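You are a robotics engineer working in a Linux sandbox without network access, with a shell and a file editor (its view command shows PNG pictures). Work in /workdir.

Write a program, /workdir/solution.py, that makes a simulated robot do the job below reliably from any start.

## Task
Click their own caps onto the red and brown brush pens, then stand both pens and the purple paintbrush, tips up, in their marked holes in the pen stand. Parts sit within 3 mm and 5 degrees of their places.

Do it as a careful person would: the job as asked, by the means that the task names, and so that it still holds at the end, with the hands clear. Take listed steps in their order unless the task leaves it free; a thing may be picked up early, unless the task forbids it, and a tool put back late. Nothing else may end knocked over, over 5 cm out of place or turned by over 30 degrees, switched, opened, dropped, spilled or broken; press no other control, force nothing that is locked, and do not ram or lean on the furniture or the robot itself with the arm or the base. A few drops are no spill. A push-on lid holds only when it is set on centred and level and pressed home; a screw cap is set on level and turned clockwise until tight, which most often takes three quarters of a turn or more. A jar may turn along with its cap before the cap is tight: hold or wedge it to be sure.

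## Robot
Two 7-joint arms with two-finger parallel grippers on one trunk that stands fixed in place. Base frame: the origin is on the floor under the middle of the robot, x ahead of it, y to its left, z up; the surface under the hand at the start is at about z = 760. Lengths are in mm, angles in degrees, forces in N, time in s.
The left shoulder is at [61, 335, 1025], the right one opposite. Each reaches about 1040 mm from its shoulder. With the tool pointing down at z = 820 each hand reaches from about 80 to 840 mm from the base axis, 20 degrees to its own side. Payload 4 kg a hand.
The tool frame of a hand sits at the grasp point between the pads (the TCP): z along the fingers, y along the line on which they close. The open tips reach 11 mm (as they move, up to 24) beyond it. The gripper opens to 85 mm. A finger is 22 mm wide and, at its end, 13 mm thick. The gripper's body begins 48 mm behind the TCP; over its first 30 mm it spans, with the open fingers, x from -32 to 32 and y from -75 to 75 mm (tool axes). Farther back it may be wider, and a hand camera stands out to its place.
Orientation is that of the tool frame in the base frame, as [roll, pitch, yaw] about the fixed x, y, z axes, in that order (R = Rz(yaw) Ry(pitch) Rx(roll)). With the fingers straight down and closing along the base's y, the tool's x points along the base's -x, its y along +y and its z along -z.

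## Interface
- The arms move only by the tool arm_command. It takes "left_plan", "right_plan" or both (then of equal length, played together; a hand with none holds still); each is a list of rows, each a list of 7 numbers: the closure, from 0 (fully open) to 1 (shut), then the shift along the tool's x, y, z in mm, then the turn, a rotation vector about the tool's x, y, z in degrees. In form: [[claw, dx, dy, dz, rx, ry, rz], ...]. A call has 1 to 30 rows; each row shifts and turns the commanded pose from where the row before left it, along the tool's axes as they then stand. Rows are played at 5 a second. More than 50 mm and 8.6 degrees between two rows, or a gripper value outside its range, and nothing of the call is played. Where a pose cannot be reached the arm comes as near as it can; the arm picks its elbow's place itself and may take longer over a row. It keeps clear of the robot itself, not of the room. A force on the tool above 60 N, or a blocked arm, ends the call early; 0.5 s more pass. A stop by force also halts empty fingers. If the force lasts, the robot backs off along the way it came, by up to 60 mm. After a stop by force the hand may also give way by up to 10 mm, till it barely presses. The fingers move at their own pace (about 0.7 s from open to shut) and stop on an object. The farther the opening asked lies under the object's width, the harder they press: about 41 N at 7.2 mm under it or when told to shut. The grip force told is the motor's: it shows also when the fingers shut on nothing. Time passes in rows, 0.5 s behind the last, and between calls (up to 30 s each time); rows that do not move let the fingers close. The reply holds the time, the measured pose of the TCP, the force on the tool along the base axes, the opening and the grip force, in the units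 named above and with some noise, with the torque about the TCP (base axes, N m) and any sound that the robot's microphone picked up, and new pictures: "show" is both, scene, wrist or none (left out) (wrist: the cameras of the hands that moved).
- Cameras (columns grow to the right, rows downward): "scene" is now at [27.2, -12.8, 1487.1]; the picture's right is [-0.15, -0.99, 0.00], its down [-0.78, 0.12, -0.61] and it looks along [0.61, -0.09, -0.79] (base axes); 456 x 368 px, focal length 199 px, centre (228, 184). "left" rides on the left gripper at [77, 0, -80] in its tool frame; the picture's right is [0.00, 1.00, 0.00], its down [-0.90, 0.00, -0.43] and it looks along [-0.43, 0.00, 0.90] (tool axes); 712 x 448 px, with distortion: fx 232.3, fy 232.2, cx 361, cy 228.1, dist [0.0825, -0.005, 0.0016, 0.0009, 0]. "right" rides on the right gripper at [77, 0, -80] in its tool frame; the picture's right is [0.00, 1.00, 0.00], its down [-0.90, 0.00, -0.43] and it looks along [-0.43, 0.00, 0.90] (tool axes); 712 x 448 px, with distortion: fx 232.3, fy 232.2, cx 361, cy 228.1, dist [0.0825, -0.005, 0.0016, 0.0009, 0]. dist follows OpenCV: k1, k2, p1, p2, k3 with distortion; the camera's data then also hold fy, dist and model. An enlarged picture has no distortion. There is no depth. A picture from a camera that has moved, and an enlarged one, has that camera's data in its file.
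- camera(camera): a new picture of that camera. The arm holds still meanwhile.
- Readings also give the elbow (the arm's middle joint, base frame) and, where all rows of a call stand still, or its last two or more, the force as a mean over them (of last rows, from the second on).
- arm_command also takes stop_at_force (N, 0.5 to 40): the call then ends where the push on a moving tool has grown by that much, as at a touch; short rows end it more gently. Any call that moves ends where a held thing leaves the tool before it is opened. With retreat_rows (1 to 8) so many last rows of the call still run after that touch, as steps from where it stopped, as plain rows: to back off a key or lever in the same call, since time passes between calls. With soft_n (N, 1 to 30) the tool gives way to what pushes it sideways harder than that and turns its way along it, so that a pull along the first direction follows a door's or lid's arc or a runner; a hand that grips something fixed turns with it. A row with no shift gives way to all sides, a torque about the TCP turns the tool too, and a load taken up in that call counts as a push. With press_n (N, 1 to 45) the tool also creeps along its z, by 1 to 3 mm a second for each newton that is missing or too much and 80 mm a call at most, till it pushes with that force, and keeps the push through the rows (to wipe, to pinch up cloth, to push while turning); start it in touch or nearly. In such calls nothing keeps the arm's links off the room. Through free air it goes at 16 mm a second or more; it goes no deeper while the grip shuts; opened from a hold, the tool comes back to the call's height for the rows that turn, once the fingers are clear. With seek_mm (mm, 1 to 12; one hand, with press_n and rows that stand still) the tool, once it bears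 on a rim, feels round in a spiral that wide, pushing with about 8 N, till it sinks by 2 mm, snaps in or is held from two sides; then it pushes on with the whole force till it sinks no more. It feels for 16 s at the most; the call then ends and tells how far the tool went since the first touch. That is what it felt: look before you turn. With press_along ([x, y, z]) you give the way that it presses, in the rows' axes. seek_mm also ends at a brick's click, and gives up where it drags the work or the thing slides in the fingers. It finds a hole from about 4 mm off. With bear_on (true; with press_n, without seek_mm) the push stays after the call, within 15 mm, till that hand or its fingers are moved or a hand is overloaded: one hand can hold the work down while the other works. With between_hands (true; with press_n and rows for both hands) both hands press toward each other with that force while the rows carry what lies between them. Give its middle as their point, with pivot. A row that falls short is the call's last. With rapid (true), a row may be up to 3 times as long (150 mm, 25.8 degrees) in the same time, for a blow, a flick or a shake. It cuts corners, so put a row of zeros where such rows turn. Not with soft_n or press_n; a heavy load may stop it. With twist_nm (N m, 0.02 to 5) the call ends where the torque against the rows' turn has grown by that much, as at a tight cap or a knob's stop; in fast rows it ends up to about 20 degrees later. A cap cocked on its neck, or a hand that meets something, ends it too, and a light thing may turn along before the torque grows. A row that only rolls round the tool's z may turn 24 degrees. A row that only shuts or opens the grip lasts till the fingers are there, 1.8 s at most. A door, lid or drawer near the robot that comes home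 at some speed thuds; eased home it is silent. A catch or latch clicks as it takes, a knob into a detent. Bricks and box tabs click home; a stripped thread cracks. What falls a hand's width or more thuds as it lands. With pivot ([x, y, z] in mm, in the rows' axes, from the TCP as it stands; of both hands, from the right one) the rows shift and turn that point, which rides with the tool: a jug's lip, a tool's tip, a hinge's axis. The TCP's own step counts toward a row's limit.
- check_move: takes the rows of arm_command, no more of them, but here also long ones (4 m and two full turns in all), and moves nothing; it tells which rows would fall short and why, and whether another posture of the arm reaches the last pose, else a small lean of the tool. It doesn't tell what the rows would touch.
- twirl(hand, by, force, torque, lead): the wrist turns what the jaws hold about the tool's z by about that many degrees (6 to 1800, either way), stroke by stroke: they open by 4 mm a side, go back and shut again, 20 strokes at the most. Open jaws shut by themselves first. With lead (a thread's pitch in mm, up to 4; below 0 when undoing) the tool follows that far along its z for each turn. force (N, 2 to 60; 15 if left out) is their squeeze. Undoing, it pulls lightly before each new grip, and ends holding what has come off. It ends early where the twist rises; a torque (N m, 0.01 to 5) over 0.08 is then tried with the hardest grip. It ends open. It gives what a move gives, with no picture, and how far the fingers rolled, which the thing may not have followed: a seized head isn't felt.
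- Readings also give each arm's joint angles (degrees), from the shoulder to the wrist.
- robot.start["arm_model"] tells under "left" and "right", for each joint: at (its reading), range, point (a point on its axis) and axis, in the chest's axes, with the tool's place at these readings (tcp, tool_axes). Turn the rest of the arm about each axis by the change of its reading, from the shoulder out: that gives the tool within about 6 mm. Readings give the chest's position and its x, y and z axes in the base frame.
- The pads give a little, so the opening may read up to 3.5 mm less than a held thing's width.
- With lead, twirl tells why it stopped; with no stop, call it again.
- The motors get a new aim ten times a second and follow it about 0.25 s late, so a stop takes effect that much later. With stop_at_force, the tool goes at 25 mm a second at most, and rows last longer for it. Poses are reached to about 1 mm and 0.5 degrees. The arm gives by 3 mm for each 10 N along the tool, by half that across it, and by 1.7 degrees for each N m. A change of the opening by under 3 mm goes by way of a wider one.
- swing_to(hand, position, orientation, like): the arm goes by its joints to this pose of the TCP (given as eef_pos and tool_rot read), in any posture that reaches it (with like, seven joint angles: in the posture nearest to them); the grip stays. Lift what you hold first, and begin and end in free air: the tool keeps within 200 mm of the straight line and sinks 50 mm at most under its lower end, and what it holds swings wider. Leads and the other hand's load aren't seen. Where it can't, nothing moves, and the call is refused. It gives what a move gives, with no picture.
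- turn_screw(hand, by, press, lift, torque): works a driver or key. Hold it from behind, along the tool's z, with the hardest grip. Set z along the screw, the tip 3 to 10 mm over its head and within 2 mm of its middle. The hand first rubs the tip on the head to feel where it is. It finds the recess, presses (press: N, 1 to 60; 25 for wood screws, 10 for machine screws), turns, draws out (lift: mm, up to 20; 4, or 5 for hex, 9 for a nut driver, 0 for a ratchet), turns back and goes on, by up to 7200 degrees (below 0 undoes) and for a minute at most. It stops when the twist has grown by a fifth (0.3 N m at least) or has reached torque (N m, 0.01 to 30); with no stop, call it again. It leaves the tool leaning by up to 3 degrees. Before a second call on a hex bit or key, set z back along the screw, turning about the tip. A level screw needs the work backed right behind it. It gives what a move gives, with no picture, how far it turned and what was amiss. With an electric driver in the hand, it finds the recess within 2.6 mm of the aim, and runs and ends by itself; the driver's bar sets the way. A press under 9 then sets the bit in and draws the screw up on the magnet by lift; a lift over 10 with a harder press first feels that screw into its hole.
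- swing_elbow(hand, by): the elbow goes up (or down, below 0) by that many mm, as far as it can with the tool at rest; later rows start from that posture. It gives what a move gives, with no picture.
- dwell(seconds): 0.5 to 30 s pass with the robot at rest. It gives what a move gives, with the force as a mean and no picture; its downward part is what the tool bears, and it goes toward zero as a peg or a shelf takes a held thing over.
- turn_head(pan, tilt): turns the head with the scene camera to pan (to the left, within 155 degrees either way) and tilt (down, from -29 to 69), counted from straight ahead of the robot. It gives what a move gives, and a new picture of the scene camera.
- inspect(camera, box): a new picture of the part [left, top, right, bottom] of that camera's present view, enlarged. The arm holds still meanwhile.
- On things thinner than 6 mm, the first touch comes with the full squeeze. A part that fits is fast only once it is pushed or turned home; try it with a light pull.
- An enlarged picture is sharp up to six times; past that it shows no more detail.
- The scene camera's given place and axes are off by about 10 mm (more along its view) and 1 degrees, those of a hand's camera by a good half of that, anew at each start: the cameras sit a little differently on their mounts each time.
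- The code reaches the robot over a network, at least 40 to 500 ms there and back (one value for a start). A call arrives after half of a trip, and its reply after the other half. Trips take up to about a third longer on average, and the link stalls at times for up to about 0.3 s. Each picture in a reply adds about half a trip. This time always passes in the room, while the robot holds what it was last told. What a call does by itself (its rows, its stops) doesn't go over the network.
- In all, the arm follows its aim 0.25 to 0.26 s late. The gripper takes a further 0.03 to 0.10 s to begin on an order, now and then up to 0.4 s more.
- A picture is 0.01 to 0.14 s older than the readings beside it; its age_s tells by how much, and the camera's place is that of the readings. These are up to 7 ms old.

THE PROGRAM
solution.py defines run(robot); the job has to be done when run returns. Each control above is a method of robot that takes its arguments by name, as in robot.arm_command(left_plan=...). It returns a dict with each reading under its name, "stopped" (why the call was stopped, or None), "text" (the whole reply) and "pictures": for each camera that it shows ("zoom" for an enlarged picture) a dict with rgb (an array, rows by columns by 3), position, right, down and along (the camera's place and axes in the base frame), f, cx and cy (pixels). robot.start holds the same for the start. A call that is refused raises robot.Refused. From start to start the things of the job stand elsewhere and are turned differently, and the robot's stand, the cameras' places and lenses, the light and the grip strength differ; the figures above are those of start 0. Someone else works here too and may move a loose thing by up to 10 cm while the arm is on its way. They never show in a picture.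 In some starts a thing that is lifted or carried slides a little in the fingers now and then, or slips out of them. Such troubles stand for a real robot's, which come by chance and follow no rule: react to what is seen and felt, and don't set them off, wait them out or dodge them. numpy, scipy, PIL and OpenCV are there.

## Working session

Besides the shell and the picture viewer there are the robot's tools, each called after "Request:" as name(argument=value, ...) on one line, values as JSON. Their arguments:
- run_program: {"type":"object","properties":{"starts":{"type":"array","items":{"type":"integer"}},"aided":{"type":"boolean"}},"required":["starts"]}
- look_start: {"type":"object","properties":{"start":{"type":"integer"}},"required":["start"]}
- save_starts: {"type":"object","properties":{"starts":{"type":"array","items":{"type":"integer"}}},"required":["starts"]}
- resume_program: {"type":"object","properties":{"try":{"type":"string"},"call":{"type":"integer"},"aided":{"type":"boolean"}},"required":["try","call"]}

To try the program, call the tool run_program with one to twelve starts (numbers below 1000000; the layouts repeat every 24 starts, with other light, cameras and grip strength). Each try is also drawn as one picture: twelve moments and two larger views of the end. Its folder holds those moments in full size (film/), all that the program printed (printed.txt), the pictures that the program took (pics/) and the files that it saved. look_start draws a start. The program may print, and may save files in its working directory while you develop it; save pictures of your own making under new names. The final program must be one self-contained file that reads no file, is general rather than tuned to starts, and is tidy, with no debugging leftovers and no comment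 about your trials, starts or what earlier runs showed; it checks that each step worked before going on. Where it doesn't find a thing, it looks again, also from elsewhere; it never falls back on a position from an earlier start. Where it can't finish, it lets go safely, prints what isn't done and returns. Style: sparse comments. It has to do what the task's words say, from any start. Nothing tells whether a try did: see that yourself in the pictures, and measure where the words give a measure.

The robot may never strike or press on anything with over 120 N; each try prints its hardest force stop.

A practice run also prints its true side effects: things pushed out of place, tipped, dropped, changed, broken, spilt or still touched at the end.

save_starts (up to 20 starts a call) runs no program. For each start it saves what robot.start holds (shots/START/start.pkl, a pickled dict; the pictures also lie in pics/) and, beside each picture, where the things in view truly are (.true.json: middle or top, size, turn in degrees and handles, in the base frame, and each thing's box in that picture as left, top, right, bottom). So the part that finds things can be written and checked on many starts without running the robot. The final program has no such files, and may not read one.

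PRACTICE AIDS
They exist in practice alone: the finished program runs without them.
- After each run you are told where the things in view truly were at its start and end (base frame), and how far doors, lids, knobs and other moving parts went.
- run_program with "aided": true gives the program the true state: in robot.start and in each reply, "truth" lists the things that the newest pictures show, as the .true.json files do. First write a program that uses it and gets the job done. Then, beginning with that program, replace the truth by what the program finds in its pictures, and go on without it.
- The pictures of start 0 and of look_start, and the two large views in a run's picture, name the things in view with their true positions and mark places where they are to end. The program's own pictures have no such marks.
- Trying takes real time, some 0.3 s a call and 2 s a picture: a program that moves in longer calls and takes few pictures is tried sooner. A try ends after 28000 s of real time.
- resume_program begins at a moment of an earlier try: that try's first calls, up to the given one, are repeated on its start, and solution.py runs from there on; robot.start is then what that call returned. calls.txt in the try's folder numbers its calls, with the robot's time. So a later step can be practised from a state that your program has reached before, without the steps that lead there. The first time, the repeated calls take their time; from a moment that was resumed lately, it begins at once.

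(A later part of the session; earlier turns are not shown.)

```bash
cd /workdir && sed -n 1,420p dev/p5_job.py
```

```text
# ---------------------------------------------------------------- the job

JOIN_AXIS = heading(-15)
BENCH, RACK = np.array([410, 40]), np.array([380, 220])
HOLE_DEPTH, HOVER = 32, 30
UPRIGHT = {"red": Rod("capped pen", "red"), "brown": Rod("capped pen", "brown"), "purple": Rod("paintbrush", "purple")}
SIDE_AIMS = [(-0.3, side, 1) for side in (-0.6, 0, 0.6)]
SWEEP = [(600, 50), (420, 50), (600, 330), (600, -230), (760, 120), (420, 330), (420, -230), (260, 60),
         (760, -200), (760, 350), (260, 330), (260, -230), (480, -500), (480, 580)]


@dataclasses.dataclass
class Grip:
    hand: Hand
    rod: Rod
    station: float
    pitch: float = 0
    way: int = 1
    endwise: bool = False
    offset: float = 0
    crowding: float = 0
    cost: float = 0

    @property
    def width(self):
        return self.rod.length if self.endwise else 2 * self.rod.radius(self.station)

    @property
    def opening(self):
        return self.width + (14 if self.width == 12 else 9.5)

    def pose(self, level):
        """The tool's pose with the open fingertips on the desk."""
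        x = self.way * (np.cross(Z, self.rod.along) if self.endwise else self.rod.along)
        R, point = downward(x, self.pitch), self.rod.at(self.station) + self.offset * unit(flat(x))
        z = level - R[2, 2] * finger_reach(self.opening) + 11 * abs(R[2, 0])
        return point + R[:, 2] * (z - point[2]) / R[2, 2], R

    def footprint(self):
        """The places where the fingers come down and shut."""
        y = unit(flat(self.rod.along if self.endwise else np.cross(Z, self.rod.along)))
        inner = self.width / 2 + 1.5 if self.endwise else self.opening / 2 - 1
        a, b = np.meshgrid(np.arange(-13, 13.1), np.arange(inner, self.opening / 2 + 14.6))
        centre = self.rod.at(self.station) + self.offset * self.way * np.cross(Z, y)
        return np.vstack([centre + a[..., None] * np.cross(Z, y) + side * b[..., None] * y for side in (-1, 1)])


class Job:
    def __init__(self, robot):
        self.rig = Rig(robot)
        self.left, self.right = self.rig.hands
        self.last_seen = {}
        self.rings, self.bench = {}, None
        self.capped, self.filled, self.standing = set(), set(), set()

    @property
    def level(self):
        return self.rig.level

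    def partner(self, hand):
        return self.right if hand is self.left else self.left

    # getting ready

    def calibrate(self):
        self.rig.level = np.mean([self.calibrate_camera(hand) for hand in (self.right, self.left)])

    def calibrate_camera(self, hand):
        self.make_room(hand)
        side, views = hand.chain.side, []
        for yaw, pitch, distance in [(0, 0, 300), (0, 20, 240), (0, -18, 250), (50, 0, 220), (90, 20, 270),
                                     (135, -10, 230), (180, 0, 270)]:
            R = downward(heading(180 + side * yaw), pitch)
            eye = hand.lens["position"] + distance * hand.lens["along"]
            hand.travel(np.array([500, side * 150, self.level]) - R @ eye, R, 100)
            views.append(hand.picture())
        return calibrate(views, hand.mount, self.level)

    def make_room(self, hand):
        if not self.partner(hand).load:
            self.partner(hand).park()

    # finding

    def look_down(self, point, distance, hands, enlarge=0):
        """A picture from above, by the first empty one of these hands that gets there with ease."""
        point = np.array([point[0], point[1], self.level + 5])
        options = []
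        for hand in hands:
            if not hand.load and all(cost > 3 for cost, *_ in options):
                back = unit(flat(hand.chain.shoulder - point))
                outlooks = [unit(Z + lean * back) for lean in (0, 0.3, -0.3, 0.6)]
                self.make_room(hand)
                options.append((hand.vantage(point, distance, outlooks)[0], hand, outlooks))
        _, hand, outlooks = min(options, key=lambda option: option[0])
        self.make_room(hand)
        hand.look_from(point, distance, outlooks)
        return hand.picture(point + enlarge * np.array([heading(a) for a in range(0, 360, 30)]) if enlarge else None)

    def wide_views(self, near, hands):
        for point in near + SWEEP:
            try:
                yield self.look_down(point, 290, hands)
            except Trouble:
                continue

    def find(self, wanted, hands=None):
        """Looks till the rod is seen from close by; gives it and that view."""
        hands = hands or self.rig.hands
        known = self.last_seen.get(str(wanted))
        leads, visited, bar = [known.but(match=1)] if known else [], [], 0.5
        wide_views = self.wide_views([known.middle] if known else [], hands)
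        while True:
            leads = [lead for lead in leads if all(np.linalg.norm(lead.middle - place) > 30 for place in visited)]
            lead = max(leads, key=lambda lead: lead.match, default=None)
            if lead is None or lead.match < bar:
                view = next(wide_views, None)
                if view is None:
                    raise Trouble(f"the {wanted} can't be found")
                leads += search(view, wanted, self.level)[:5]
                bar = max(0.7 * bar, 0.1 + len(visited) / 100)
                continue
            visited.append(lead.middle)
            try:
                view = self.look_down(lead.middle, 215, hands, wanted.length / 2 + 50)
            except Trouble:
                continue
            fits = search(view, wanted, self.level)
            if fits and fits[0].match > 0.62:
                self.last_seen[str(wanted)] = fits[0]
                return fits[0], view
            leads += fits[:1]

    def find_stand(self):
        near = [self.rings["brown"]] if self.rings else [(420, -230)]
        for view in self.wide_views(near, [self.right, self.left]):
            rings = find_rings(view, self.level + STAND_HEIGHT)
            if rings:
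                self.rings = {colour: fit_ring(view, centre, colour) for colour, centre in rings.items()}
                return self.note_stand()
        raise Trouble("the pen stand can't be found")

    def row(self):
        """The middle of the row of holes and its direction, away from the left arm."""
        rings = sorted(self.rings.values(), key=lambda ring: np.linalg.norm(ring - self.left.chain.shoulder))
        a, b = max(itertools.combinations(rings, 2), key=lambda pair: np.linalg.norm(pair[0] - pair[1]))
        return (a + b) / 2, unit(b - a)

    def note_stand(self):
        middle, row = self.row()
        balls = [[*(middle + s * row + t * np.cross(Z, row) - 15 * Z), 18] for s in range(-52, 53, 13) for t in (-14, 14)]
        balls += [[*(self.rings[colour] + h * Z), 9] for colour in self.filled
                  for h in np.linspace(0, UPRIGHT[colour].length - HOLE_DEPTH - 5, 14)]
        self.rig.obstacles = np.array(balls)

    def free_spot(self, rod, near, margin):
        """Where the rod's middle can lie on bare desk, along the joining axis and as near to that place as can be."""
        view = self.look_down((400, near[1]), 280, self.rig.hands)
        pitch = 2
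        grid = ground((400, near[1]), 300, pitch, self.level)
        things, seen = clutter(view, grid)
        itself = rod.at(np.clip((grid - rod.base) @ rod.along, 0, rod.length))
        things &= np.linalg.norm(grid - itself, axis=-1) > 16
        taken = ndimage.binary_opening(things, np.ones((2, 2))) | ~seen
        for ball in self.rig.obstacles:
            taken |= np.linalg.norm(grid[..., :2] - ball[:2], axis=-1) < 60
        room = ndimage.distance_transform_edt(~taken) * pitch
        room = np.min([ndimage.shift(room, s * JOIN_AXIS[1::-1] / pitch, order=0)
                       for s in np.linspace(-rod.length / 2, rod.length / 2, 7)], 0)
        cost = np.linalg.norm((grid[..., :2] - near) * [2, 1], axis=-1) + 12 * np.maximum(margin - room, 0)
        cost[room < 28] = np.inf
        if not np.isfinite(cost.min()):
            raise Trouble("no bare place on the desk")
        return grid.reshape(-1, 3)[cost.argmin()]

    def facing(self, cap):
        """The cap with `along` toward its mouth, which shows as a dark end."""
        self.make_room(self.right)
        ends = []
        for end in (cap, cap.reversed()):
            self.right.look_from(end.at(end.length), 170, [unit(end.along + rise * Z) for rise in (1.0, 1.3)],
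                                 aims=SIDE_AIMS, headroom=40)
            view = self.right.picture(box_points(end.middle - 32, end.middle + 32))
            end = trace(end, [view], 4)
            if end.match < 0.4:
                raise Trouble(f"the {cap} isn't where it was")
            ends.append((hollowness(view, end), end))
        return max(ends, key=lambda entry: entry[0])[1]

    # picking up and putting down

    def choose(self, grips, view):
        """The best of these grips by room for the fingers and ease of reach, or None."""
        for grip in grips:
            things, seen = clutter(view, grip.footprint())
            grip.crowding = things.sum() + 0.1 * (~seen).sum()
            grip.cost += grip.crowding / 8 + (grip.pitch / 25) ** 2 + abs(grip.offset) / 5
        best = None
        for grip in sorted(grips, key=lambda grip: grip.cost):
            if best and grip.cost > best.cost:
                break
            p, R = grip.pose(self.level)
            cost, q = grip.hand.posture(p, R)
            grip.cost += cost + grip.hand.posture(p + 60 * Z, R)[0]
            if np.isfinite(grip.cost) and grip.hand.clearance(q, grip.opening, others=False)[0] > 3:
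                best = min(best or grip, grip, key=lambda grip: grip.cost)
        return best

    def pick(self, grip, spot):
        hand, rod = grip.hand, grip.rod
        hand.spot = spot
        self.make_room(hand)
        hand.open_to(85 if hand.clearance(hand.posture(*grip.pose(self.level + 60))[1], 85)[0] > 10 else grip.opening)
        p, R = grip.pose(self.level)
        hand.travel(p + 60 * Z, R)
        view = hand.picture(np.vstack([box_points(end - 14, end + 14) for end in (rod.base, rod.at(rod.length))]))
        grip.rod = rod = trace(rod, [view], 4, play=20)
        if rod.match < 0.3:
            raise Trouble(f"the {rod} isn't where it was")
        self.last_seen[str(rod)] = rod
        hand.open_to(grip.opening)
        p, R = grip.pose(self.level)
        hand.swing(p + 16 * Z, R)
        hand.move(p - 5 * Z, speed=10, stop_at_force=3)
        raised = hand.p[2] - p[2]
        if raised < 13:
            hand.move(hand.p + (0.5 + finger_reach(grip.width) - finger_reach(grip.opening)) * Z, rest=1)
            hand.open_to(0)
            if -3.5 < hand.gap - grip.width < 3.5:
                hand.note(rod.but(base=rod.base + (raised if raised > 4 else 0) * Z))
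                if not grip.endwise:
                    hand.load.base[1] = hand.load.along[1] = 0
                hand.move(hand.p + 45 * Z, speed=60)
                return
            hand.open_to(grip.opening)
        hand.move(hand.p + 60 * Z)
        raise Trouble(f"the fingers missed the {rod}")

    def lay(self, hand):
        load, spot = hand.load, hand.spot
        endwise = abs(load.along[1]) > 0.7
        lying = frame(load.along, Z).T
        poses = []
        for way in (1, -1) if load.kind == "cap" else (1,):
            R = frame(way * JOIN_AXIS, -Z) @ lying
            p = spot - R @ load.middle
            lowest = max(finger_reach(hand.gap) * -R[2, 2] + 11 * abs(R[2, 0]), 6.5 - (R @ load.middle)[2])
            poses.append((np.array([p[0], p[1], self.level + lowest]), R))
        p, R = min(poses, key=lambda pose: hand.posture(*pose)[0])
        self.make_room(hand)
        hand.travel(p + 40 * Z, R)
        hand.swing(p + 14 * Z, R)
        hand.move(p - 8 * Z, speed=10, stop_at_force=3)
        self.last_seen[str(load)] = hand.held
        hand.open_to(hand.gap + (12 if endwise else 30))
        hand.move(hand.p + 60 * Z)

    def set_out(self, rod, view, spot):
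        """Moves a rod from where it can't be gripped as needed to a bare place."""
        stations = [23] if rod.kind == "cap" else np.arange(6, min(rod.length, 139) - 22, 4)
        grips = [Grip(hand, rod, station, pitch, way, cost=abs(station - rod.length / 2) / 60)
                 for hand in self.rig.hands for station in stations for pitch in (0, -15, 15) for way in (1, -1)]
        if rod.kind == "cap":
            grips += [Grip(hand, rod, 23, pitch, way, True, offset) for hand in self.rig.hands
                      for pitch in (0, -12, 12, -22, 22) for way in (1, -1) for offset in (0, -2.5, 2.5, -5, 5)]
        grip = self.choose(grips, view)
        if not grip:
            raise Trouble(f"the {rod} is out of reach")
        self.pick(grip, spot)
        self.lay(grip.hand)

    def ready(self, wanted, stations, best, pitch=0):
        """Finds a rod and sees to it that the left hand can grip it at one of the stations.

        Gives that grip and a bare place for putting the rod down.
        """
        for _ in range(3):
            rod, view = self.find(wanted)
            spot = self.free_spot(rod, RACK, 45)
            grip = self.choose([Grip(self.left, rod, station, pitch, cost=abs(station - best) / 12)
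                                for station in stations], view)
            if grip and grip.crowding < 25 and grip.cost < 8:
                return grip, spot
            self.set_out(rod, view, spot)
        raise Trouble(f"the {wanted} can't be gripped")

    # capping

    def ready_cap(self, colour):
        """Brings a cap to a bare place where both hands can work; gives it, with its mouth known."""
        spot, hands = None, self.rig.hands
        for _ in range(4):
            cap, view = self.find(Rod("cap", colour), hands)
            spot = self.free_spot(cap, BENCH, 70) if spot is None else spot
            if np.linalg.norm(cap.middle - spot) < 25 and abs(cap.along @ JOIN_AXIS) > 0.85:
                return self.facing(cap)
            self.set_out(cap, view, spot)
            hands = [self.right, self.left]
        raise Trouble(f"the {colour} cap doesn't stay in place")

    def cap_pen(self, colour):
        left, right = self.left, self.right
        grip, spot = self.ready(Rod("pen", colour), range(46, 64, 3), 58)
        cap = self.ready_cap(colour)
        self.bench = flat(cap.middle) + (self.level + 55) * Z
        self.pick(grip, spot)
        self.stand_by(230)
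        self.pick(Grip(right, cap, 13), cap.middle)
        self.stand_by(120)
        right.travel(*self.joining_pose(right, self.bench + 50 * JOIN_AXIS, 46))
        self.stand_by(0)
        self.press(*self.line_up())
        left.load = left.load.but(kind="capped pen")
        self.capped.add(colour)
        right.open_to(45)
        right.move(right.p - 25 * right.R[:, 0] - 60 * right.R[:, 2])
        self.lay(left)

    def joining_pose(self, hand, point, station):
        """The hand leans 45 degrees to its own side and has that station of its load at the point."""
        side = hand.chain.side
        R = turn(JOIN_AXIS, -45 * side) @ downward(side * JOIN_AXIS)
        return point - R @ hand.load.at(station), R

    def stand_by(self, distance):
        """The left hand holds its pen that far to the side of where the cap goes on."""
        self.left.travel(*self.joining_pose(self.left, self.bench + distance * np.cross(Z, JOIN_AXIS), SHOULDER))

    def sight_pair(self):
        """Measures pen and cap in both hands' cameras; gives the two as seen."""
        pen, cap = self.left.held, self.right.held
        points = np.vstack([box_points(p - 13, p + 13) for p in (pen.at(72), cap.at(22))])
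        views = [hand.picture(points) for hand in self.rig.hands]
        free = (13 - self.left.load.base[0], 118), (13 - self.right.load.base[0], 45)
        pen, cap = (align(rod, views, 7, span) for rod, span in zip((pen, cap), free))
        pen, cap = (slide(rod, views[0], 12)[0] for rod in (pen, cap))
        pen, cap = (align(rod, views, 1.6, span) for rod, span in zip((pen, cap), free))
        if min(pen.match, cap.match) < 0.25:
            raise Trouble("pen and cap can't be made out in the fingers")
        return pen, cap

    def line_up(self):
        """Brings the cap's mouth in line with the pen, just before its nib; gives the two as seen."""
        right = self.right
        for leeway in np.linspace(0.6, 1.5, 7):
            pen, cap = self.sight_pair()
            mouth, goal = cap.at(46), pen.at(pen.length + 4)
            miss = np.linalg.norm(np.cross(goal - mouth, pen.along))
            if miss < leeway and angle(cap.along, -pen.along) < 1.8 * leeway:
                return pen, cap
            spin = turn(np.cross(cap.along, -pen.along), angle(cap.along, -pen.along))
            right.swing(goal + spin @ (right.p - mouth), spin @ right.R)
        raise Trouble("pen and cap don't line up")

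    def press(self, pen, cap):
        """Pushes the cap home, and tries it with a light pull."""
        right, ahead = self.right, -pen.along
        start = right.p
        home = start + ahead * ((pen.at(SHOULDER) - cap.at(46)) @ ahead)

        def step(mm):
            right.move(right.p + mm * ahead, speed=abs(mm) * 2.5, rest=3)
            return -right.read("mean force") @ ahead

        try:
            right.move(home - 4 * ahead, speed=15, stop_at_force=3)
            if (home - right.p) @ ahead > 8:
                raise Trouble("the cap doesn't slide on")
            snaps = self.rig.snaps
            for _ in range(25):
                if step(2) > (7 if self.rig.snaps > snaps else 22):
                    break
            for _ in range(25):
                pull = -step(-1.5)
                if pull > 2.5 or (home - right.p) @ ahead > 12:
                    break
            if pull < 2.5:
                raise Trouble("the cap doesn't hold")
            step(pull / 2.5)
        except Trouble:
            if right.load:
                right.move(start - 10 * ahead, speed=30)
            raise

    # standing

    def standing_pose(self, butt):
        """The left hand's pose that holds its load upright with the butt at that place."""
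        left = self.left
        options = []
        for degrees in range(-165, 16, 15):
            R = frame(Z, heading(degrees)) @ frame(left.load.along, Z).T
            p = butt - R @ left.load.base
            cost, q = left.posture(p, R)
            if q is not None:
                room = room_between(left.chain.balls(q, 30) - [0, 0, HOVER + HOLE_DEPTH, 0], self.rig.obstacles)
                options.append((cost + left.posture(p - 55 * Z, R)[0] + max(0, 12 - room), p, R))
        cost, p, R = min(options, key=lambda option: option[0], default=(np.inf, None, None))
        if cost > 16:
            raise Trouble("the hole is out of reach")
        return p, R

    def stand_outlooks(self, point):
        """Two poses from which the right hand sees that place on the stand, aslant to the row of holes."""
        row = self.row()[1]
        pairs = [[self.right.vantage(point + 25 * Z, 280, [unit(turn(Z, way * degrees) @ row + rise * Z)
                                                           for rise in (0.8, 1.1)], SIDE_AIMS, 110)
                  for degrees in (40, 85)] for way in (1, -1)]
        pair = min(pairs, key=lambda pair: pair[0][0] + pair[1][0])
        if not np.isfinite(pair[0][0] + pair[1][0]):
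            raise Trouble("the right hand can't get a view of the stand")
        return [pose[1:] for pose in pair]

    def views_of(self, holes, poses):
        """Pictures of the holes and the room above them, from those poses of the right hand."""
        points = np.vstack([box_points(hole + [-24, -24, 0], hole + [24, 24, 100]) for hole in holes])
        views = []
        for p, R in sorted(poses, key=lambda pose: np.linalg.norm(pose[0] - self.right.p)):
```

```bash
cd /workdir && sed -n 421,900p dev/p5_job.py
```

```text
            self.right.travel(p, R, 110)
            views.append(self.right.picture(points))
        return views

    def sight_hole(self, poses):
        """Measures the held rod and its hole; gives the two as seen."""
        rod = self.left.held
        hole = self.rings[rod.colour]
        views = self.views_of([hole], poses)
        centres = [fit_ring(view, hole, rod.colour) for view in views]
        hole = meet(views[0].p, centres[0] - views[0].p, views[1].p, centres[1] - views[1].p)
        span = (2, -self.left.load.base @ self.left.load.along - 20)
        rod = align(rod, views, 10, span)
        rod = min((slide(rod, view, 18)[0] for view in views), key=lambda fit: np.linalg.norm(fit.base - rod.base))
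        rod = align(rod, views, 1.6, span)
        if rod.match < 0.25:
            raise Trouble(f"the {rod} can't be made out over its hole")
        return rod, hole

    def insert(self, poses):
        """Lowers the held rod to the bottom of its hole."""
        left = self.left
        for leeway in np.linspace(2, 3.5, 7):
            rod, hole = self.sight_hole(poses)
            left.note(rod)
            lean, miss = angle(rod.along, Z), np.linalg.norm(flat(rod.base - hole))
            spin = turn(np.cross(rod.along, Z), lean)
            p, R = hole + spin @ (left.p - rod.base), spin @ left.R
            if max(lean, miss) < leeway:
                left.swing(p + 4 * Z, R)
                left.move(left.p - (HOLE_DEPTH + 20) * Z, speed=10, stop_at_force=4)
                if p[2] - left.p[2] > HOLE_DEPTH / 2:
                    return
                left.move(left.p + HOVER * Z, speed=30)
            left.swing(p + HOVER * Z, R)
        raise Trouble(f"the {left.load} doesn't go into its hole")

    def let_stand(self, colour):
        """Opens by a little first, so that the rod settles between the fingers, and draws back."""
        left = self.left
        for more in (3.2, 16):
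            left.open_to(left.gap + more)
        left.move(left.p - 60 * left.R[:, 2], speed=60)
        self.filled.add(colour)
        self.note_stand()

    def survey(self, colours, poses):
        """Looks which of these rods stand in their holes; gives those as seen."""
        views = self.views_of([self.rings[colour] for colour in colours], poses)
        rods = [align(UPRIGHT[colour].but(base=self.rings[colour] - HOLE_DEPTH * Z, along=Z), views, 6,
                      (HOLE_DEPTH + 15, HOLE_DEPTH + 75)) for colour in colours]
        rods = [rod for rod in rods if rod.match > 0.35 and angle(rod.along, Z) < 5.5]
        self.standing = self.standing - set(colours) | {rod.colour for rod in rods}
        return rods

    def stand(self, colour):
        left = self.left
        self.pick(*self.ready(UPRIGHT[colour], range(58, 80, 3), 76, -20))
        self.filled.discard(colour)
        self.find_stand()
        left.travel(*self.standing_pose(self.rings[colour] + HOVER * Z))
        poses = self.stand_outlooks(self.rings[colour])
        for leeway in (1.5, 1.5, 2.5, 90):
            try:
                self.insert(poses)
            except Trouble:
                if left.load:
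                    left.move(left.p + 45 * Z, speed=30)
                else:
                    self.let_stand(colour)
                raise
            p, gripped = left.p, left.held
            self.let_stand(colour)
            seen = self.survey([colour], poses)
            if not seen:
                raise Trouble(f"the {gripped} doesn't stand in its hole")
            if angle(seen[0].along, Z) < leeway:
                return
            self.take_again(seen[0].but(base=gripped.base), p)

    def take_again(self, rod, p):
        """Lifts a leaning rod out of its hole, with the left hand that let go of it at that place."""
        left = self.left
        sideways = left.R[:, 1]
        rod = rod.but(along=unit(rod.along - (rod.along @ sideways) * sideways))
        left.move(p + (p[2] - rod.base[2]) * flat(rod.along), speed=40, stop_at_force=3)
        self.standing.discard(rod.colour)
        left.open_to(0)
        left.note(rod)
        left.move(left.p + (HOLE_DEPTH + HOVER) * rod.along, speed=20)
        self.filled.discard(rod.colour)
        self.note_stand()

    # the whole

    def recover(self, trouble):
        """Puts down what the hands hold."""
        for _ in range(4):
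            if isinstance(trouble, Dropped):
                self.last_seen[str(trouble.rod)] = trouble.rod
            try:
                if self.left.load and self.right.load:
                    self.stand_by(230)
                for hand in (self.right, self.left):
                    if hand.load:
                        self.lay(hand)
                return
            except Trouble as further:
                trouble = further
        for hand in self.rig.hands:
            if hand.load:
                self.set_down(hand)

    def set_down(self, hand):
        """The last resort: straight down till something touches."""
        with contextlib.suppress(Dropped):
            hand.move(hand.p - (hand.p[2] - self.level) * Z, speed=20, stop_at_force=3)
            self.last_seen[str(hand.load)] = hand.held
        hand.open_to(35)
        hand.move(hand.p + 60 * Z)

    def attempt(self, step, *arguments):
        try:
            step(*arguments)
            return True
        except Trouble as trouble:
            print("Setback:", trouble)
            self.recover(trouble)
            return False

    def insist(self, step):
        if not any(self.attempt(step) for _ in range(3)):
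            raise Trouble("can't go on")

    def check_stand(self):
        self.left.park()
        self.find_stand()
        self.survey(sorted(self.filled), self.stand_outlooks(self.row()[0]))

    def do(self):
        self.insist(self.calibrate)
        self.insist(self.find_stand)
        for colour in 5 * ("red", "brown"):
            if colour not in self.capped:
                self.attempt(self.cap_pen, colour)
        wanted = sorted(self.capped | {"purple"}, key=lambda colour: -self.rings[colour] @ self.row()[1])
        for _ in range(2):
            for colour in wanted:
                for _ in range(4):
                    if colour not in self.standing and not self.attempt(self.stand, colour) and colour in self.filled:
                        self.attempt(self.check_stand)
            if self.filled:
                self.attempt(self.check_stand)
            if self.standing == set(wanted):
                break

    def finish(self):
        self.recover(None)
        for hand in self.rig.hands:
            self.attempt(hand.park)
        undone = [f"cap the {colour} pen" for colour in ("red", "brown") if colour not in self.capped]
        undone += [f"stand the {rod} in its hole" for rod in UPRIGHT.values() if rod.colour not in self.standing]
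        print("Not done: " + "; ".join(undone) if undone else "Both pens are capped, and all three stand in their holes.")


def run(robot):
    job = Job(robot)
    try:
        job.do()
    except (Trouble, ValueError, IndexError, cv2.error) as trouble:
        print("Giving up:", trouble)
    job.finish()
```

```bash
cd /workdir && cat dev/p1_view.py dev/p3_find.py
```

```text
# ---------------------------------------------------------------- pictures

class Mount:
    """What is learnt about a hand camera: its mounting error and the colour it gives the desk."""

    def __init__(self):
        self.shift, self.twist = np.zeros(3), np.eye(3)
        self.wood = np.zeros(3, np.float32)


def box_points(low, high):
    return np.array(list(itertools.product(*np.linspace(low, high, 4).T)))


def gripper_boxes(p, R, gap):
    """Point clouds whose hulls enclose the fingers, their links and the palm."""
    half, reach = gap / 2, finger_reach(gap)
    finger = [((-12.5, half - 1, reach - 42), (12.5, half + 16, reach + 1.5)),
              ((-16, half + 4, reach - 62), (16, half + 30, reach - 36)),
              ((-21, 8, -75), (21, half + 36, reach - 55))]
    clouds = [box_points(*box) * [1, side, 1] for box in finger for side in (-1, 1)]
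    return [p + cloud @ R.T for cloud in clouds + [box_points((-39, -45, -140), (39, 45, -62))]]


class View:
    """A picture with its corrected camera pose; the grippers in it are masked."""

    def __init__(self, picture, mount, grippers):
        self.rgb, self.mount, self.grippers = picture["rgb"], mount, grippers
        self.told_p = np.array(picture["position"], float)
        self.told_R = frame(np.array(picture["right"]), np.array(picture["along"]))
        self.K = np.array([[picture["f"], 0, picture["cx"] - 0.5],
                           [0, picture.get("fy", picture["f"]), picture["cy"] - 0.5], [0, 0, 1]])
        self.dist = np.array(picture.get("dist", np.zeros(5)), float)

    @property
    def p(self):
        return self.told_p + self.told_R @ self.mount.shift

    @property
    def R(self):
        return self.told_R @ self.mount.twist

    def clear(self):
        mask = np.zeros(self.rgb.shape[:2], np.uint8)
        mask[2:-2, 2:-2] = 1
        for cloud in self.grippers:
            ahead = cloud[(cloud - self.p) @ self.R[:, 2] > 5]
            if len(ahead) > 2:
                cv2.fillConvexPoly(mask, cv2.convexHull(self.project(ahead).astype(np.int32)), 0)
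        return mask

    def project(self, points):
        local = (np.asarray(points) - self.p) @ self.R
        depth = np.maximum(local[..., 2], 1e-3)
        x, y = (np.clip(local[..., i] / depth, -2.5, 2.5) for i in (0, 1))
        k1, k2, p1, p2, k3 = self.dist
        r = x * x + y * y
        gain = 1 + r * (k1 + r * (k2 + r * k3))
        u = x * gain + 2 * p1 * x * y + p2 * (r + 2 * x * x)
        v = y * gain + 2 * p2 * x * y + p1 * (r + 2 * y * y)
        return np.stack([u, v], -1) * np.diag(self.K)[:2] + self.K[:2, 2]

    def bearings(self, pixels):
        """Camera-frame rays (z = 1) through these pixels."""
        pixels = np.asarray(pixels, float).reshape(-1, 1, 2)
        xy = cv2.undistortPointsIter(pixels, self.K, self.dist, None, None, (3, 30, 1e-8))[:, 0]
        return np.column_stack([xy, np.ones(len(xy))])

    def on_level(self, pixels, z):
        rays = self.bearings(pixels) @ self.R.T
        return self.p + rays * ((z - self.p[2]) / np.minimum(rays[:, 2:], -1e-3))

    def grain(self, point):
        """The size of a pixel at that place."""
        return (point - self.p) @ self.R[:, 2] / self.K[0, 0]

    def sample(self, points):
        """Tones (log red/green, log green, log blue/green, all 0 on wood) at a grid of places, and which are seen."""
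        u, v = np.moveaxis(self.project(points).astype(np.float32), -1, 0)
        rgb = cv2.remap(self.rgb.astype(np.float32), u, v, cv2.INTER_LINEAR, borderMode=cv2.BORDER_REPLICATE)
        tones = np.log(rgb + 8)
        tones[..., ::2] -= tones[..., 1:2]
        return tones - self.mount.wood, cv2.remap(self.clear, u, v, cv2.INTER_NEAREST) > 0


def ground(centre, half, pitch, z):
    steps = np.arange(-half, half + 0.01, pitch)
    return np.stack([*np.meshgrid(centre[0] + steps, centre[1] + steps), np.full((len(steps),) * 2, z)], -1)


def meet(origins_a, rays_a, origins_b, rays_b):
    """Where rays a pass nearest to rays b."""
    normal = np.cross(rays_a, rays_b)
    reach = (np.cross(origins_b - origins_a, rays_b) * normal).sum(-1) / ((normal ** 2).sum(-1) + 1e-12)
    return origins_a + rays_a * reach[..., None]


def calibrate(views, mount, level):
    """Fits a camera's mounting error and colour cast to several views of the desk; gives the desk's height."""
    sift = cv2.SIFT_create(2000, contrastThreshold=0.015, enable_precise_upscale=True)
    features = []
    for view in views:
        grey = cv2.cvtColor(view.rgb, cv2.COLOR_RGB2GRAY)
        keys, codes = sift.detectAndCompute(cv2.normalize(grey, None, 0, 255, cv2.NORM_MINMAX), None)
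        features.append((np.array([k.pt for k in keys]), codes))
    pairs = []
    for i, j in itertools.combinations(range(len(views)), 2):
        matches = np.array([(a.queryIdx, a.trainIdx)
                            for a, b in cv2.BFMatcher().knnMatch(features[i][1], features[j][1], k=2)
                            if a.distance < 0.75 * b.distance])
        if len(matches) < 10 or np.linalg.norm(views[i].p - views[j].p) < 30:
            continue
        a, b = features[i][0][matches[:, 0]], features[j][0][matches[:, 1]]
        good = np.linalg.norm(views[i].on_level(a, level) - views[j].on_level(b, level), axis=1) < 30
        good &= np.linalg.norm(a - b, axis=1) > 3
        if good.sum() >= 10:
            pairs.append(np.column_stack([np.tile([i, j], (good.sum(), 1)),
                                          views[i].bearings(a[good]), views[j].bearings(b[good])]))
    if len(pairs) < 6:
        raise Trouble("too few features to calibrate a hand camera")
    pairs = np.vstack(pairs)
    first, second = pairs[:, :2].astype(int).T
    told_p, told_R = np.array([v.told_p for v in views]), np.array([v.told_R for v in views])

    def rays(x):
        p, R = told_p + told_R @ x[:3], told_R @ Rotation.from_rotvec(x[3:], degrees=True).as_matrix()
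        return (p[first], np.einsum("nij,nj->ni", R[first], pairs[:, 2:5]),
                p[second], np.einsum("nij,nj->ni", R[second], pairs[:, 5:8]))

    def misses(x):
        pa, a, pb, b = rays(x)
        spread = np.hypot(*(np.linalg.norm(np.cross(r, pb - pa), axis=1) for r in (a, b)))
        return views[0].K[0, 0] * (np.cross(a, b) * (pb - pa)).sum(1) / spread

    x = least_squares(misses, np.zeros(6), loss="soft_l1").x
    x = least_squares(misses, x, loss="cauchy", f_scale=0.4).x
    mount.shift, mount.twist = x[:3], Rotation.from_rotvec(x[3:], degrees=True).as_matrix()
    heights = meet(*rays(x))[abs(misses(x)) < 0.5, 2]
    levels = np.arange(level - 25, level + 25, 0.25)
    density = np.exp(-0.5 * ((heights - levels[:, None]) / 0.8) ** 2).sum(1)
    peaks = (density == ndimage.maximum_filter1d(density, 13)) & (density > 0.3 * density.max())
    level = levels[peaks][0]
    samples = [view.sample(ground(view.p, 300, 6, level)) for view in views]
    mount.wood = mount.wood + np.median(np.vstack([tones[seen] for tones, seen in samples]), 0)
    return level


# ---------------------------------------------------------------- pens, caps and brush

SHOULDER = 93.3
OUTLINES = {
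    "pen": ([0, 3, 35, SHOULDER, 93.4, 109, 114, 119.5, 131], [4.4, 4.55, 5.1, 5.1, 4.3, 4.3, 3.2, 2.7, 0.3]),
    "cap": ([0, 1.5, 46], [5.4, 6.0, 6.0]),
    "capped pen": ([0, 3, 35, SHOULDER, 93.4, 139.4], [4.4, 4.55, 5.1, 5.1, 6.0, 6.0]),
    "paintbrush": ([0, 50, 90, 105, 137.5, 171, 180, 187], [2.8, 3.3, 3.65, 3.65, 2.5, 2.1, 2.0, 0.3]),
}
BODIES = {"pen": (2, 118), "cap": (2, 45), "capped pen": (2, 138), "paintbrush": (2, 137)}

# A finish is three tones followed by the leeway of each.
PLASTIC = {"red": (1.4, -1.55, 0.14, 0.6, 0.8, 0.3), "brown": (0.35, -1.2, -0.07, 0.24, 0.8, 0.25),
           "purple": (0.11, -1.2, 0.3, 0.18, 0.7, 0.25)}
NIB = {"red": (0.66, -1.7, 0.13, 0.33, 0.8, 0.3), "brown": (0.17, -1.6, 0.1, 0.19, 0.8, 0.3)}
BLACK, WHITE_PRINT = (-0.1, -1.3, 0.16, 0.17, 0.9, 0.25), (-0.11, -0.8, 0.15, 0.17, 1.8, 0.25)
GOLD, GOLD_PRINT = (0.22, -0.3, -0.4, 0.25, 0.8, 0.45), (0.15, -0.8, 0, 0.2, 1.2, 0.7)
COPPER, HAIR = (0.2, -0.5, -0.25, 0.2, 1.0, 0.35), (0.15, -1.0, -0.15, 0.25, 1.0, 0.5)
DESK = (0, -0.15, 0, 0.5, 0.9, 2.0)


@dataclasses.dataclass
class Rod:
    """A long thing. Stations count in mm from its butt, or from a cap's closed end."""
    kind: str
    colour: str
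    base: np.ndarray = None
    along: np.ndarray = None
    match: float = 0.0

    @property
    def length(self):
        return OUTLINES[self.kind][0][-1]

    @property
    def middle(self):
        return self.at(self.length / 2)

    @property
    def bands(self):
        """Finishes along the rod, each with the station where it ends."""
        own = PLASTIC[self.colour]
        if self.kind == "cap":
            return [(46, own)]
        if self.kind == "paintbrush":
            rings = [band for s in (6.2, 11.2, 16.2) for band in ((s, own), (s + 3.2, GOLD))]
            return rings + [(46, own), (101, GOLD_PRINT), (137.5, own), (171, COPPER), (185, HAIR)]
        barrel = [(3, own), (24, BLACK), (80, WHITE_PRINT), (88.5, BLACK), (90.2, own)]
        if self.kind == "pen":
            return barrel + [(119.2, BLACK), (130, NIB[self.colour])]
        return barrel + [(SHOULDER, BLACK), (139.4, own)]

    def at(self, stations):
        return self.base + np.multiply.outer(stations, self.along)

    def radius(self, stations):
        return np.interp(stations, *OUTLINES[self.kind])

    def but(self, **changes):
        return dataclasses.replace(self, **changes)

    def carried(self, p, R):
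        """The rod after a turn by R and a shift by p."""
        return self.but(base=p + R @ self.base, along=R @ self.along)

    def reversed(self):
        return self.but(base=self.at(self.length), along=-self.along)

    def __str__(self):
        return f"{self.colour} {self.kind}"


def ink(tones):
    """0 on wood; about 1.5 and more on black and on coloured plastic."""
    return 2 * np.maximum(tones[..., 0], 0) - tones[..., 1]


def sight(view, rod, span, reach):
    """Follows the rod's two edges in a view.

    Gives the direction across it, its offsets that way at the span's ends, and the edges' mean strength.
    """
    stations = np.linspace(*span, min(int(span[1] - span[0]), 60))
    across = unit(np.cross(rod.along, rod.middle - view.p))
    step = 0.2 if reach < 5 else 0.4
    lateral = np.arange(-reach - 9, reach + 9.01, step)
    tones, seen = view.sample(rod.at(stations)[:, None] + lateral[:, None] * across)
    blur = max(0.4, step, 0.5 * view.grain(rod.middle))
    gain = np.hypot(blur, 1.2 * view.grain(rod.middle)) / step
    light = np.exp(-0.5 * ink(tones))
    if reach >= 5:
        light = ndimage.grey_opening(light, (1, 15))
    slope = ndimage.gaussian_filter1d(light, blur / step, axis=1, order=1)
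    slope = np.tanh(slope * gain / 0.15) * ndimage.minimum_filter1d(seen, 5, axis=1)
    rows, share, radii = np.arange(len(stations)), np.linspace(0, 1, len(stations)), rod.radius(stations)
    best = np.zeros(2)
    for width, pitch in ((reach, 2 * step), (0.5, 0.0625)):
        trials = np.arange(-width, width + 1e-6, pitch)
        first, last = np.meshgrid(best[0] + trials, best[1] + trials)
        centres = first[..., None] * (1 - share) + last[..., None] * share - lateral[0]
        grid = np.broadcast_to(rows, centres.shape)
        a, b = (side * ndimage.map_coordinates(slope, [grid, (centres + side * radii) / step], order=1)
                for side in (-1, 1))
        scores = ((a + b) / 4 + np.minimum(a, b) / 2).mean(-1)
        best = np.array([first.flat[scores.argmax()], last.flat[scores.argmax()]])
    return across, best, scores.max()


def align(rod, views, reach, span=None):
    """Moves the rod sideways onto its edges in the views; with one view it keeps its height."""
    span = np.array(span or BODIES[rod.kind], float)
    up = unit(Z - rod.along[2] * rod.along)
    for width in (reach, 1.6):
        across, offsets, strengths = map(np.array, zip(*(sight(view, rod, span, width) for view in views)))
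        holds = [rod.along, up] if len(views) == 1 else [rod.along]
        moves = np.linalg.lstsq(np.vstack([across, holds]), np.vstack([offsets, np.zeros((len(holds), 2))]),
                                rcond=0.1)[0]
        first, last = rod.at(span) + moves.T
        along = unit(last - first)
        rod = rod.but(base=first - span[0] * along, along=along)
    return rod.but(match=strengths.min())


def slide(rod, view, reach):
    """Moves the rod lengthwise onto its colour bands in a view; also gives the mm of it that don't match."""
    step, margin = 0.5, 8
    stations = np.arange(-margin - reach, rod.length + margin + reach + 0.01, step)
    radii = rod.radius(stations)[:, None]
    to_eye = view.p - rod.at(stations)
    ahead = to_eye @ rod.along
    out = to_eye[0] - ahead[0] * rod.along
    facing = unit(out)
    lateral = np.array([-0.3, 0, 0.3])[:, None, None] * np.cross(rod.along, facing)
    tones, seen = view.sample(rod.at(stations) + radii * (0.95 * facing + lateral))
    tones, seen = tones.mean(0), seen.all(0)

    model = stations[int(reach / step):len(stations) - int(reach / step)]
    ends, finishes = map(np.array, zip(*rod.bands))
    slant = np.interp([0, rod.length], stations, ahead) / np.linalg.norm(out)
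    start = 2 * rod.radius(0) * min(slant[0], 0)
    ends = np.array([start, *ends[:-1], ends[-1] + 2 * rod.radius(rod.length) * max(slant[1], 0)])
    finish = np.vstack([DESK, finishes, DESK])[np.searchsorted(ends, model)]
    finish = ndimage.gaussian_filter1d(finish, (0.2 + 0.8 * view.grain(rod.middle)) / step, axis=0)
    expected, leeway = finish[:, :3], finish[:, 3:] + 1.5 * abs(np.gradient(finish[:, :3], axis=0))
    windows = np.lib.stride_tricks.sliding_window_view
    misses = (((windows(tones, len(model), axis=0) - expected.T) / leeway.T) ** 2).sum(1)
    misses = np.where(windows(seen, len(model)), 1 - np.exp(-misses ** 2), 0.3).sum(1) * step
    shifts = np.arange(len(misses)) * step - reach
    best = np.argmin(misses + 0.02 * abs(shifts))
    return rod.but(base=rod.at(shifts[best])), misses[best]


def trace(rod, views, reach, span=None, play=None):
    """Fits the rod to the views, sideways and lengthwise; `match` tells how well it fits."""
    rod = align(rod, views, reach, span)
    rod, miss = min((slide(rod, view, play or 2 * reach) for view in views), key=lambda fit: fit[1])
    rod = align(rod, views, 1.6, span)
    return rod.but(match=min(rod.match / 0.45, 1) * np.exp(-miss / (55 if rod.kind == "paintbrush" else 28)))


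def search(view, rod, level, count=14):
    """Likely places of this rod lying anywhere in the view, best first."""
    pitch, (first, last) = 1.5, BODIES[rod.kind]
    radius = rod.radius(rod.length / 2)
    centre = view.on_level(np.array(view.rgb.shape[1::-1]) / 2, level)[0]
    grid = ground(centre, min(400 * view.grain(centre), 360), pitch, level + radius)
    tones, seen = view.sample(grid)
    red, blue = tones[..., 0], tones[..., 2]
    own = PLASTIC[rod.colour]
    off_hue = {"cap": np.maximum(0.6 * own[0] - red, red - 1.5 * own[0]), "pen": red - 0.2, "capped pen": 0 * red,
               "paintbrush": np.maximum(abs(red - own[0]) - 0.15, 0.1 - blue)}[rod.kind]
    likeness = np.clip(ink(tones) - 0.3, 0, 0.6) / 0.6 * np.exp(-(np.maximum(off_hue, 0) / 0.15) ** 2) * seen
    likeness = cv2.morphologyEx(likeness.astype(np.float32), cv2.MORPH_CLOSE, np.ones((3, 3)))
    size, half = len(grid), int(round(radius / pitch))
    bar = np.ones(int((last - first) / pitch) | 1)
    bar = np.concatenate([[-0.04] * 5, bar / len(bar), [-0.04] * 5])
    best, headings = np.zeros((size, size), np.float32), np.zeros((size, size))
    for degrees in range(0, 180, 3):
        spin = cv2.getRotationMatrix2D(((size - 1) / 2,) * 2, degrees, 1)
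        streaks = cv2.sepFilter2D(cv2.warpAffine(likeness, spin, (size, size)), -1, bar, np.ones(1))
        flanks = [np.maximum(np.roll(streaks, side * (half + 2), 0), 0) for side in (-1, 1)]
        score = cv2.blur(streaks, (1, 2 * half - 1)) - 0.7 * np.minimum(*flanks) - 0.2 * np.maximum(*flanks)
        score -= 0.8 * np.maximum(cv2.blur(streaks, (1, 61)) - 0.25, 0)
        score = cv2.warpAffine(score, spin, (size, size), flags=cv2.INTER_LINEAR | cv2.WARP_INVERSE_MAP)
        headings[score > best] = degrees
        best = np.maximum(best, score)
    found = []
    for _ in range(count):
        i = np.unravel_index(best.argmax(), best.shape)
        if best[i] < 0.25:
            break
        along = heading(headings[i])
        offsets = grid - grid[i]
        best[(abs(offsets @ along) < 0.6 * last) & (abs(offsets @ np.cross(Z, along)) < radius + 1.5)] = 0
        fit = max((trace(rod.but(base=grid[i] - way * (first + last) / 2, along=way), [view], 6, play=30)
                   for way in (along, -along)), key=lambda fit: fit.match)
        if rod.kind == "pen":
            twin = fit.but(colour="red" if rod.colour == "brown" else "brown")
            pointed = sight(view, fit, (110, 127), 0.8)[2] > 0.25
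            if not pointed or slide(twin, view, 3)[1] < slide(fit, view, 3)[1]:
                fit.match *= 0.6
        found.append(fit)
    return sorted(found, key=lambda fit: -fit.match)


def hollowness(view, cap):
    """How much darker than its side the cap's forward end looks, where it is darkest."""
    across = unit(np.cross(cap.along, Z))
    up = np.cross(across, cap.along)
    a, b = (offsets[..., None] for offsets in np.meshgrid(*[np.linspace(-1, 1, 15)] * 2))
    end, side = (view.sample(points)[0][..., :2].sum(-1) for points in (
        cap.at(cap.length) + 2.5 * a * across + 5 * b * up, cap.at(30) + 8 * a * cap.along + 3 * b * across + 5.5 * up))
    return np.median(side) - np.percentile(end, 10)


def clutter(view, points):
    """Where a level grid of places shows something other than bare wood, and which of them are seen."""
    tones, seen = view.sample(points)
    red, green, blue = np.moveaxis(cv2.GaussianBlur(tones, (0, 0), 0.8), -1, 0)
    strange = np.hypot(red / 0.12, blue / np.where(blue > 0, 0.11, 0.26)) + np.maximum(-green - 0.7, 0) / 0.3
    return (strange > 1) & seen, seen


# ---------------------------------------------------------------- pen stand

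RINGS = {"red": PLASTIC["red"], "brown": PLASTIC["brown"], "purple": (0.41, -1.05, 0.8, 0.3, 0.8, 0.35)}
RING_RADIUS, STAND_HEIGHT = 14, 42


def likeness_to(tones, finish):
    return np.exp(-(((tones - np.float32(finish[:3])) / np.float32(finish[3:])) ** 2).sum(-1) ** 2)


def find_rings(view, top):
    """The centres of the stand's three marked holes by colour, or None."""
    pitch = 1.5
    centre = view.on_level(np.array(view.rgb.shape[1::-1]) / 2, top)[0]
    grid = ground(centre, min(400 * view.grain(centre), 360), pitch, top)
    tones, seen = view.sample(grid)
    r = np.linalg.norm(ground([0, 0], 21, pitch, 0), axis=-1)
    ring, surround = ((low < r) & (r < high) for low, high in ((9, 13), (16, 20)))
    light = cv2.filter2D(np.float32(ink(tones) < 0.5), -1, surround / surround.sum())
    choices = []
    for finish in RINGS.values():
        score = cv2.filter2D(likeness_to(tones, finish) * seen, -1, ring / ring.sum()) * light
        peaks = (score == ndimage.maximum_filter(score, 15)) & (score > 0.3)
        choices.append(sorted(zip(score[peaks], grid[peaks]), key=lambda peak: -peak[0])[:5])
    best, found = 0, None
    for triple in itertools.product(*choices):
        scores, centres = zip(*triple)
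        near, second, far = sorted(np.linalg.norm(a - b) for a, b in itertools.combinations(centres, 2))
        if 34 < near and second < 50 and near + second - far < 1.5 and sum(scores) > best:
            best, found = sum(scores), dict(zip(RINGS, centres))
    return found


def fit_ring(view, centre, colour):
    """A ring's centre from its outer edge, on the level given."""
    spokes = np.array([heading(degrees) for degrees in range(0, 360, 4)])
    for reach in (5, 1.5):
        radii = RING_RADIUS + np.arange(-reach, reach + 0.01, 0.1)
        tones, seen = view.sample(centre + spokes[:, None] * radii[:, None])
        slope = ndimage.gaussian_filter1d(np.exp(-0.5 * ink(tones)), 4, axis=1, order=1) * seen
        own = likeness_to(view.sample(centre + spokes[:, None] * (radii[:, None] - 2))[0], RINGS[colour])
        strength = slope * own
        clean = strength.max(1) > 0.5 * np.percentile(strength.max(1), 75)
        if clean.sum() < 35 or strength.max() < 0.01:
            raise Trouble(f"the {colour} ring can't be made out")
        edge = (spokes * radii[strength.argmax(1)][:, None])[clean, :2]
        x = least_squares(lambda x: np.linalg.norm(edge - x[:2], axis=1) - x[2], [0, 0, RING_RADIUS],
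                          loss="soft_l1" if reach > 2 else "cauchy", f_scale=0.2).x
        centre = centre + [x[0], x[1], 0]
    return centre
```

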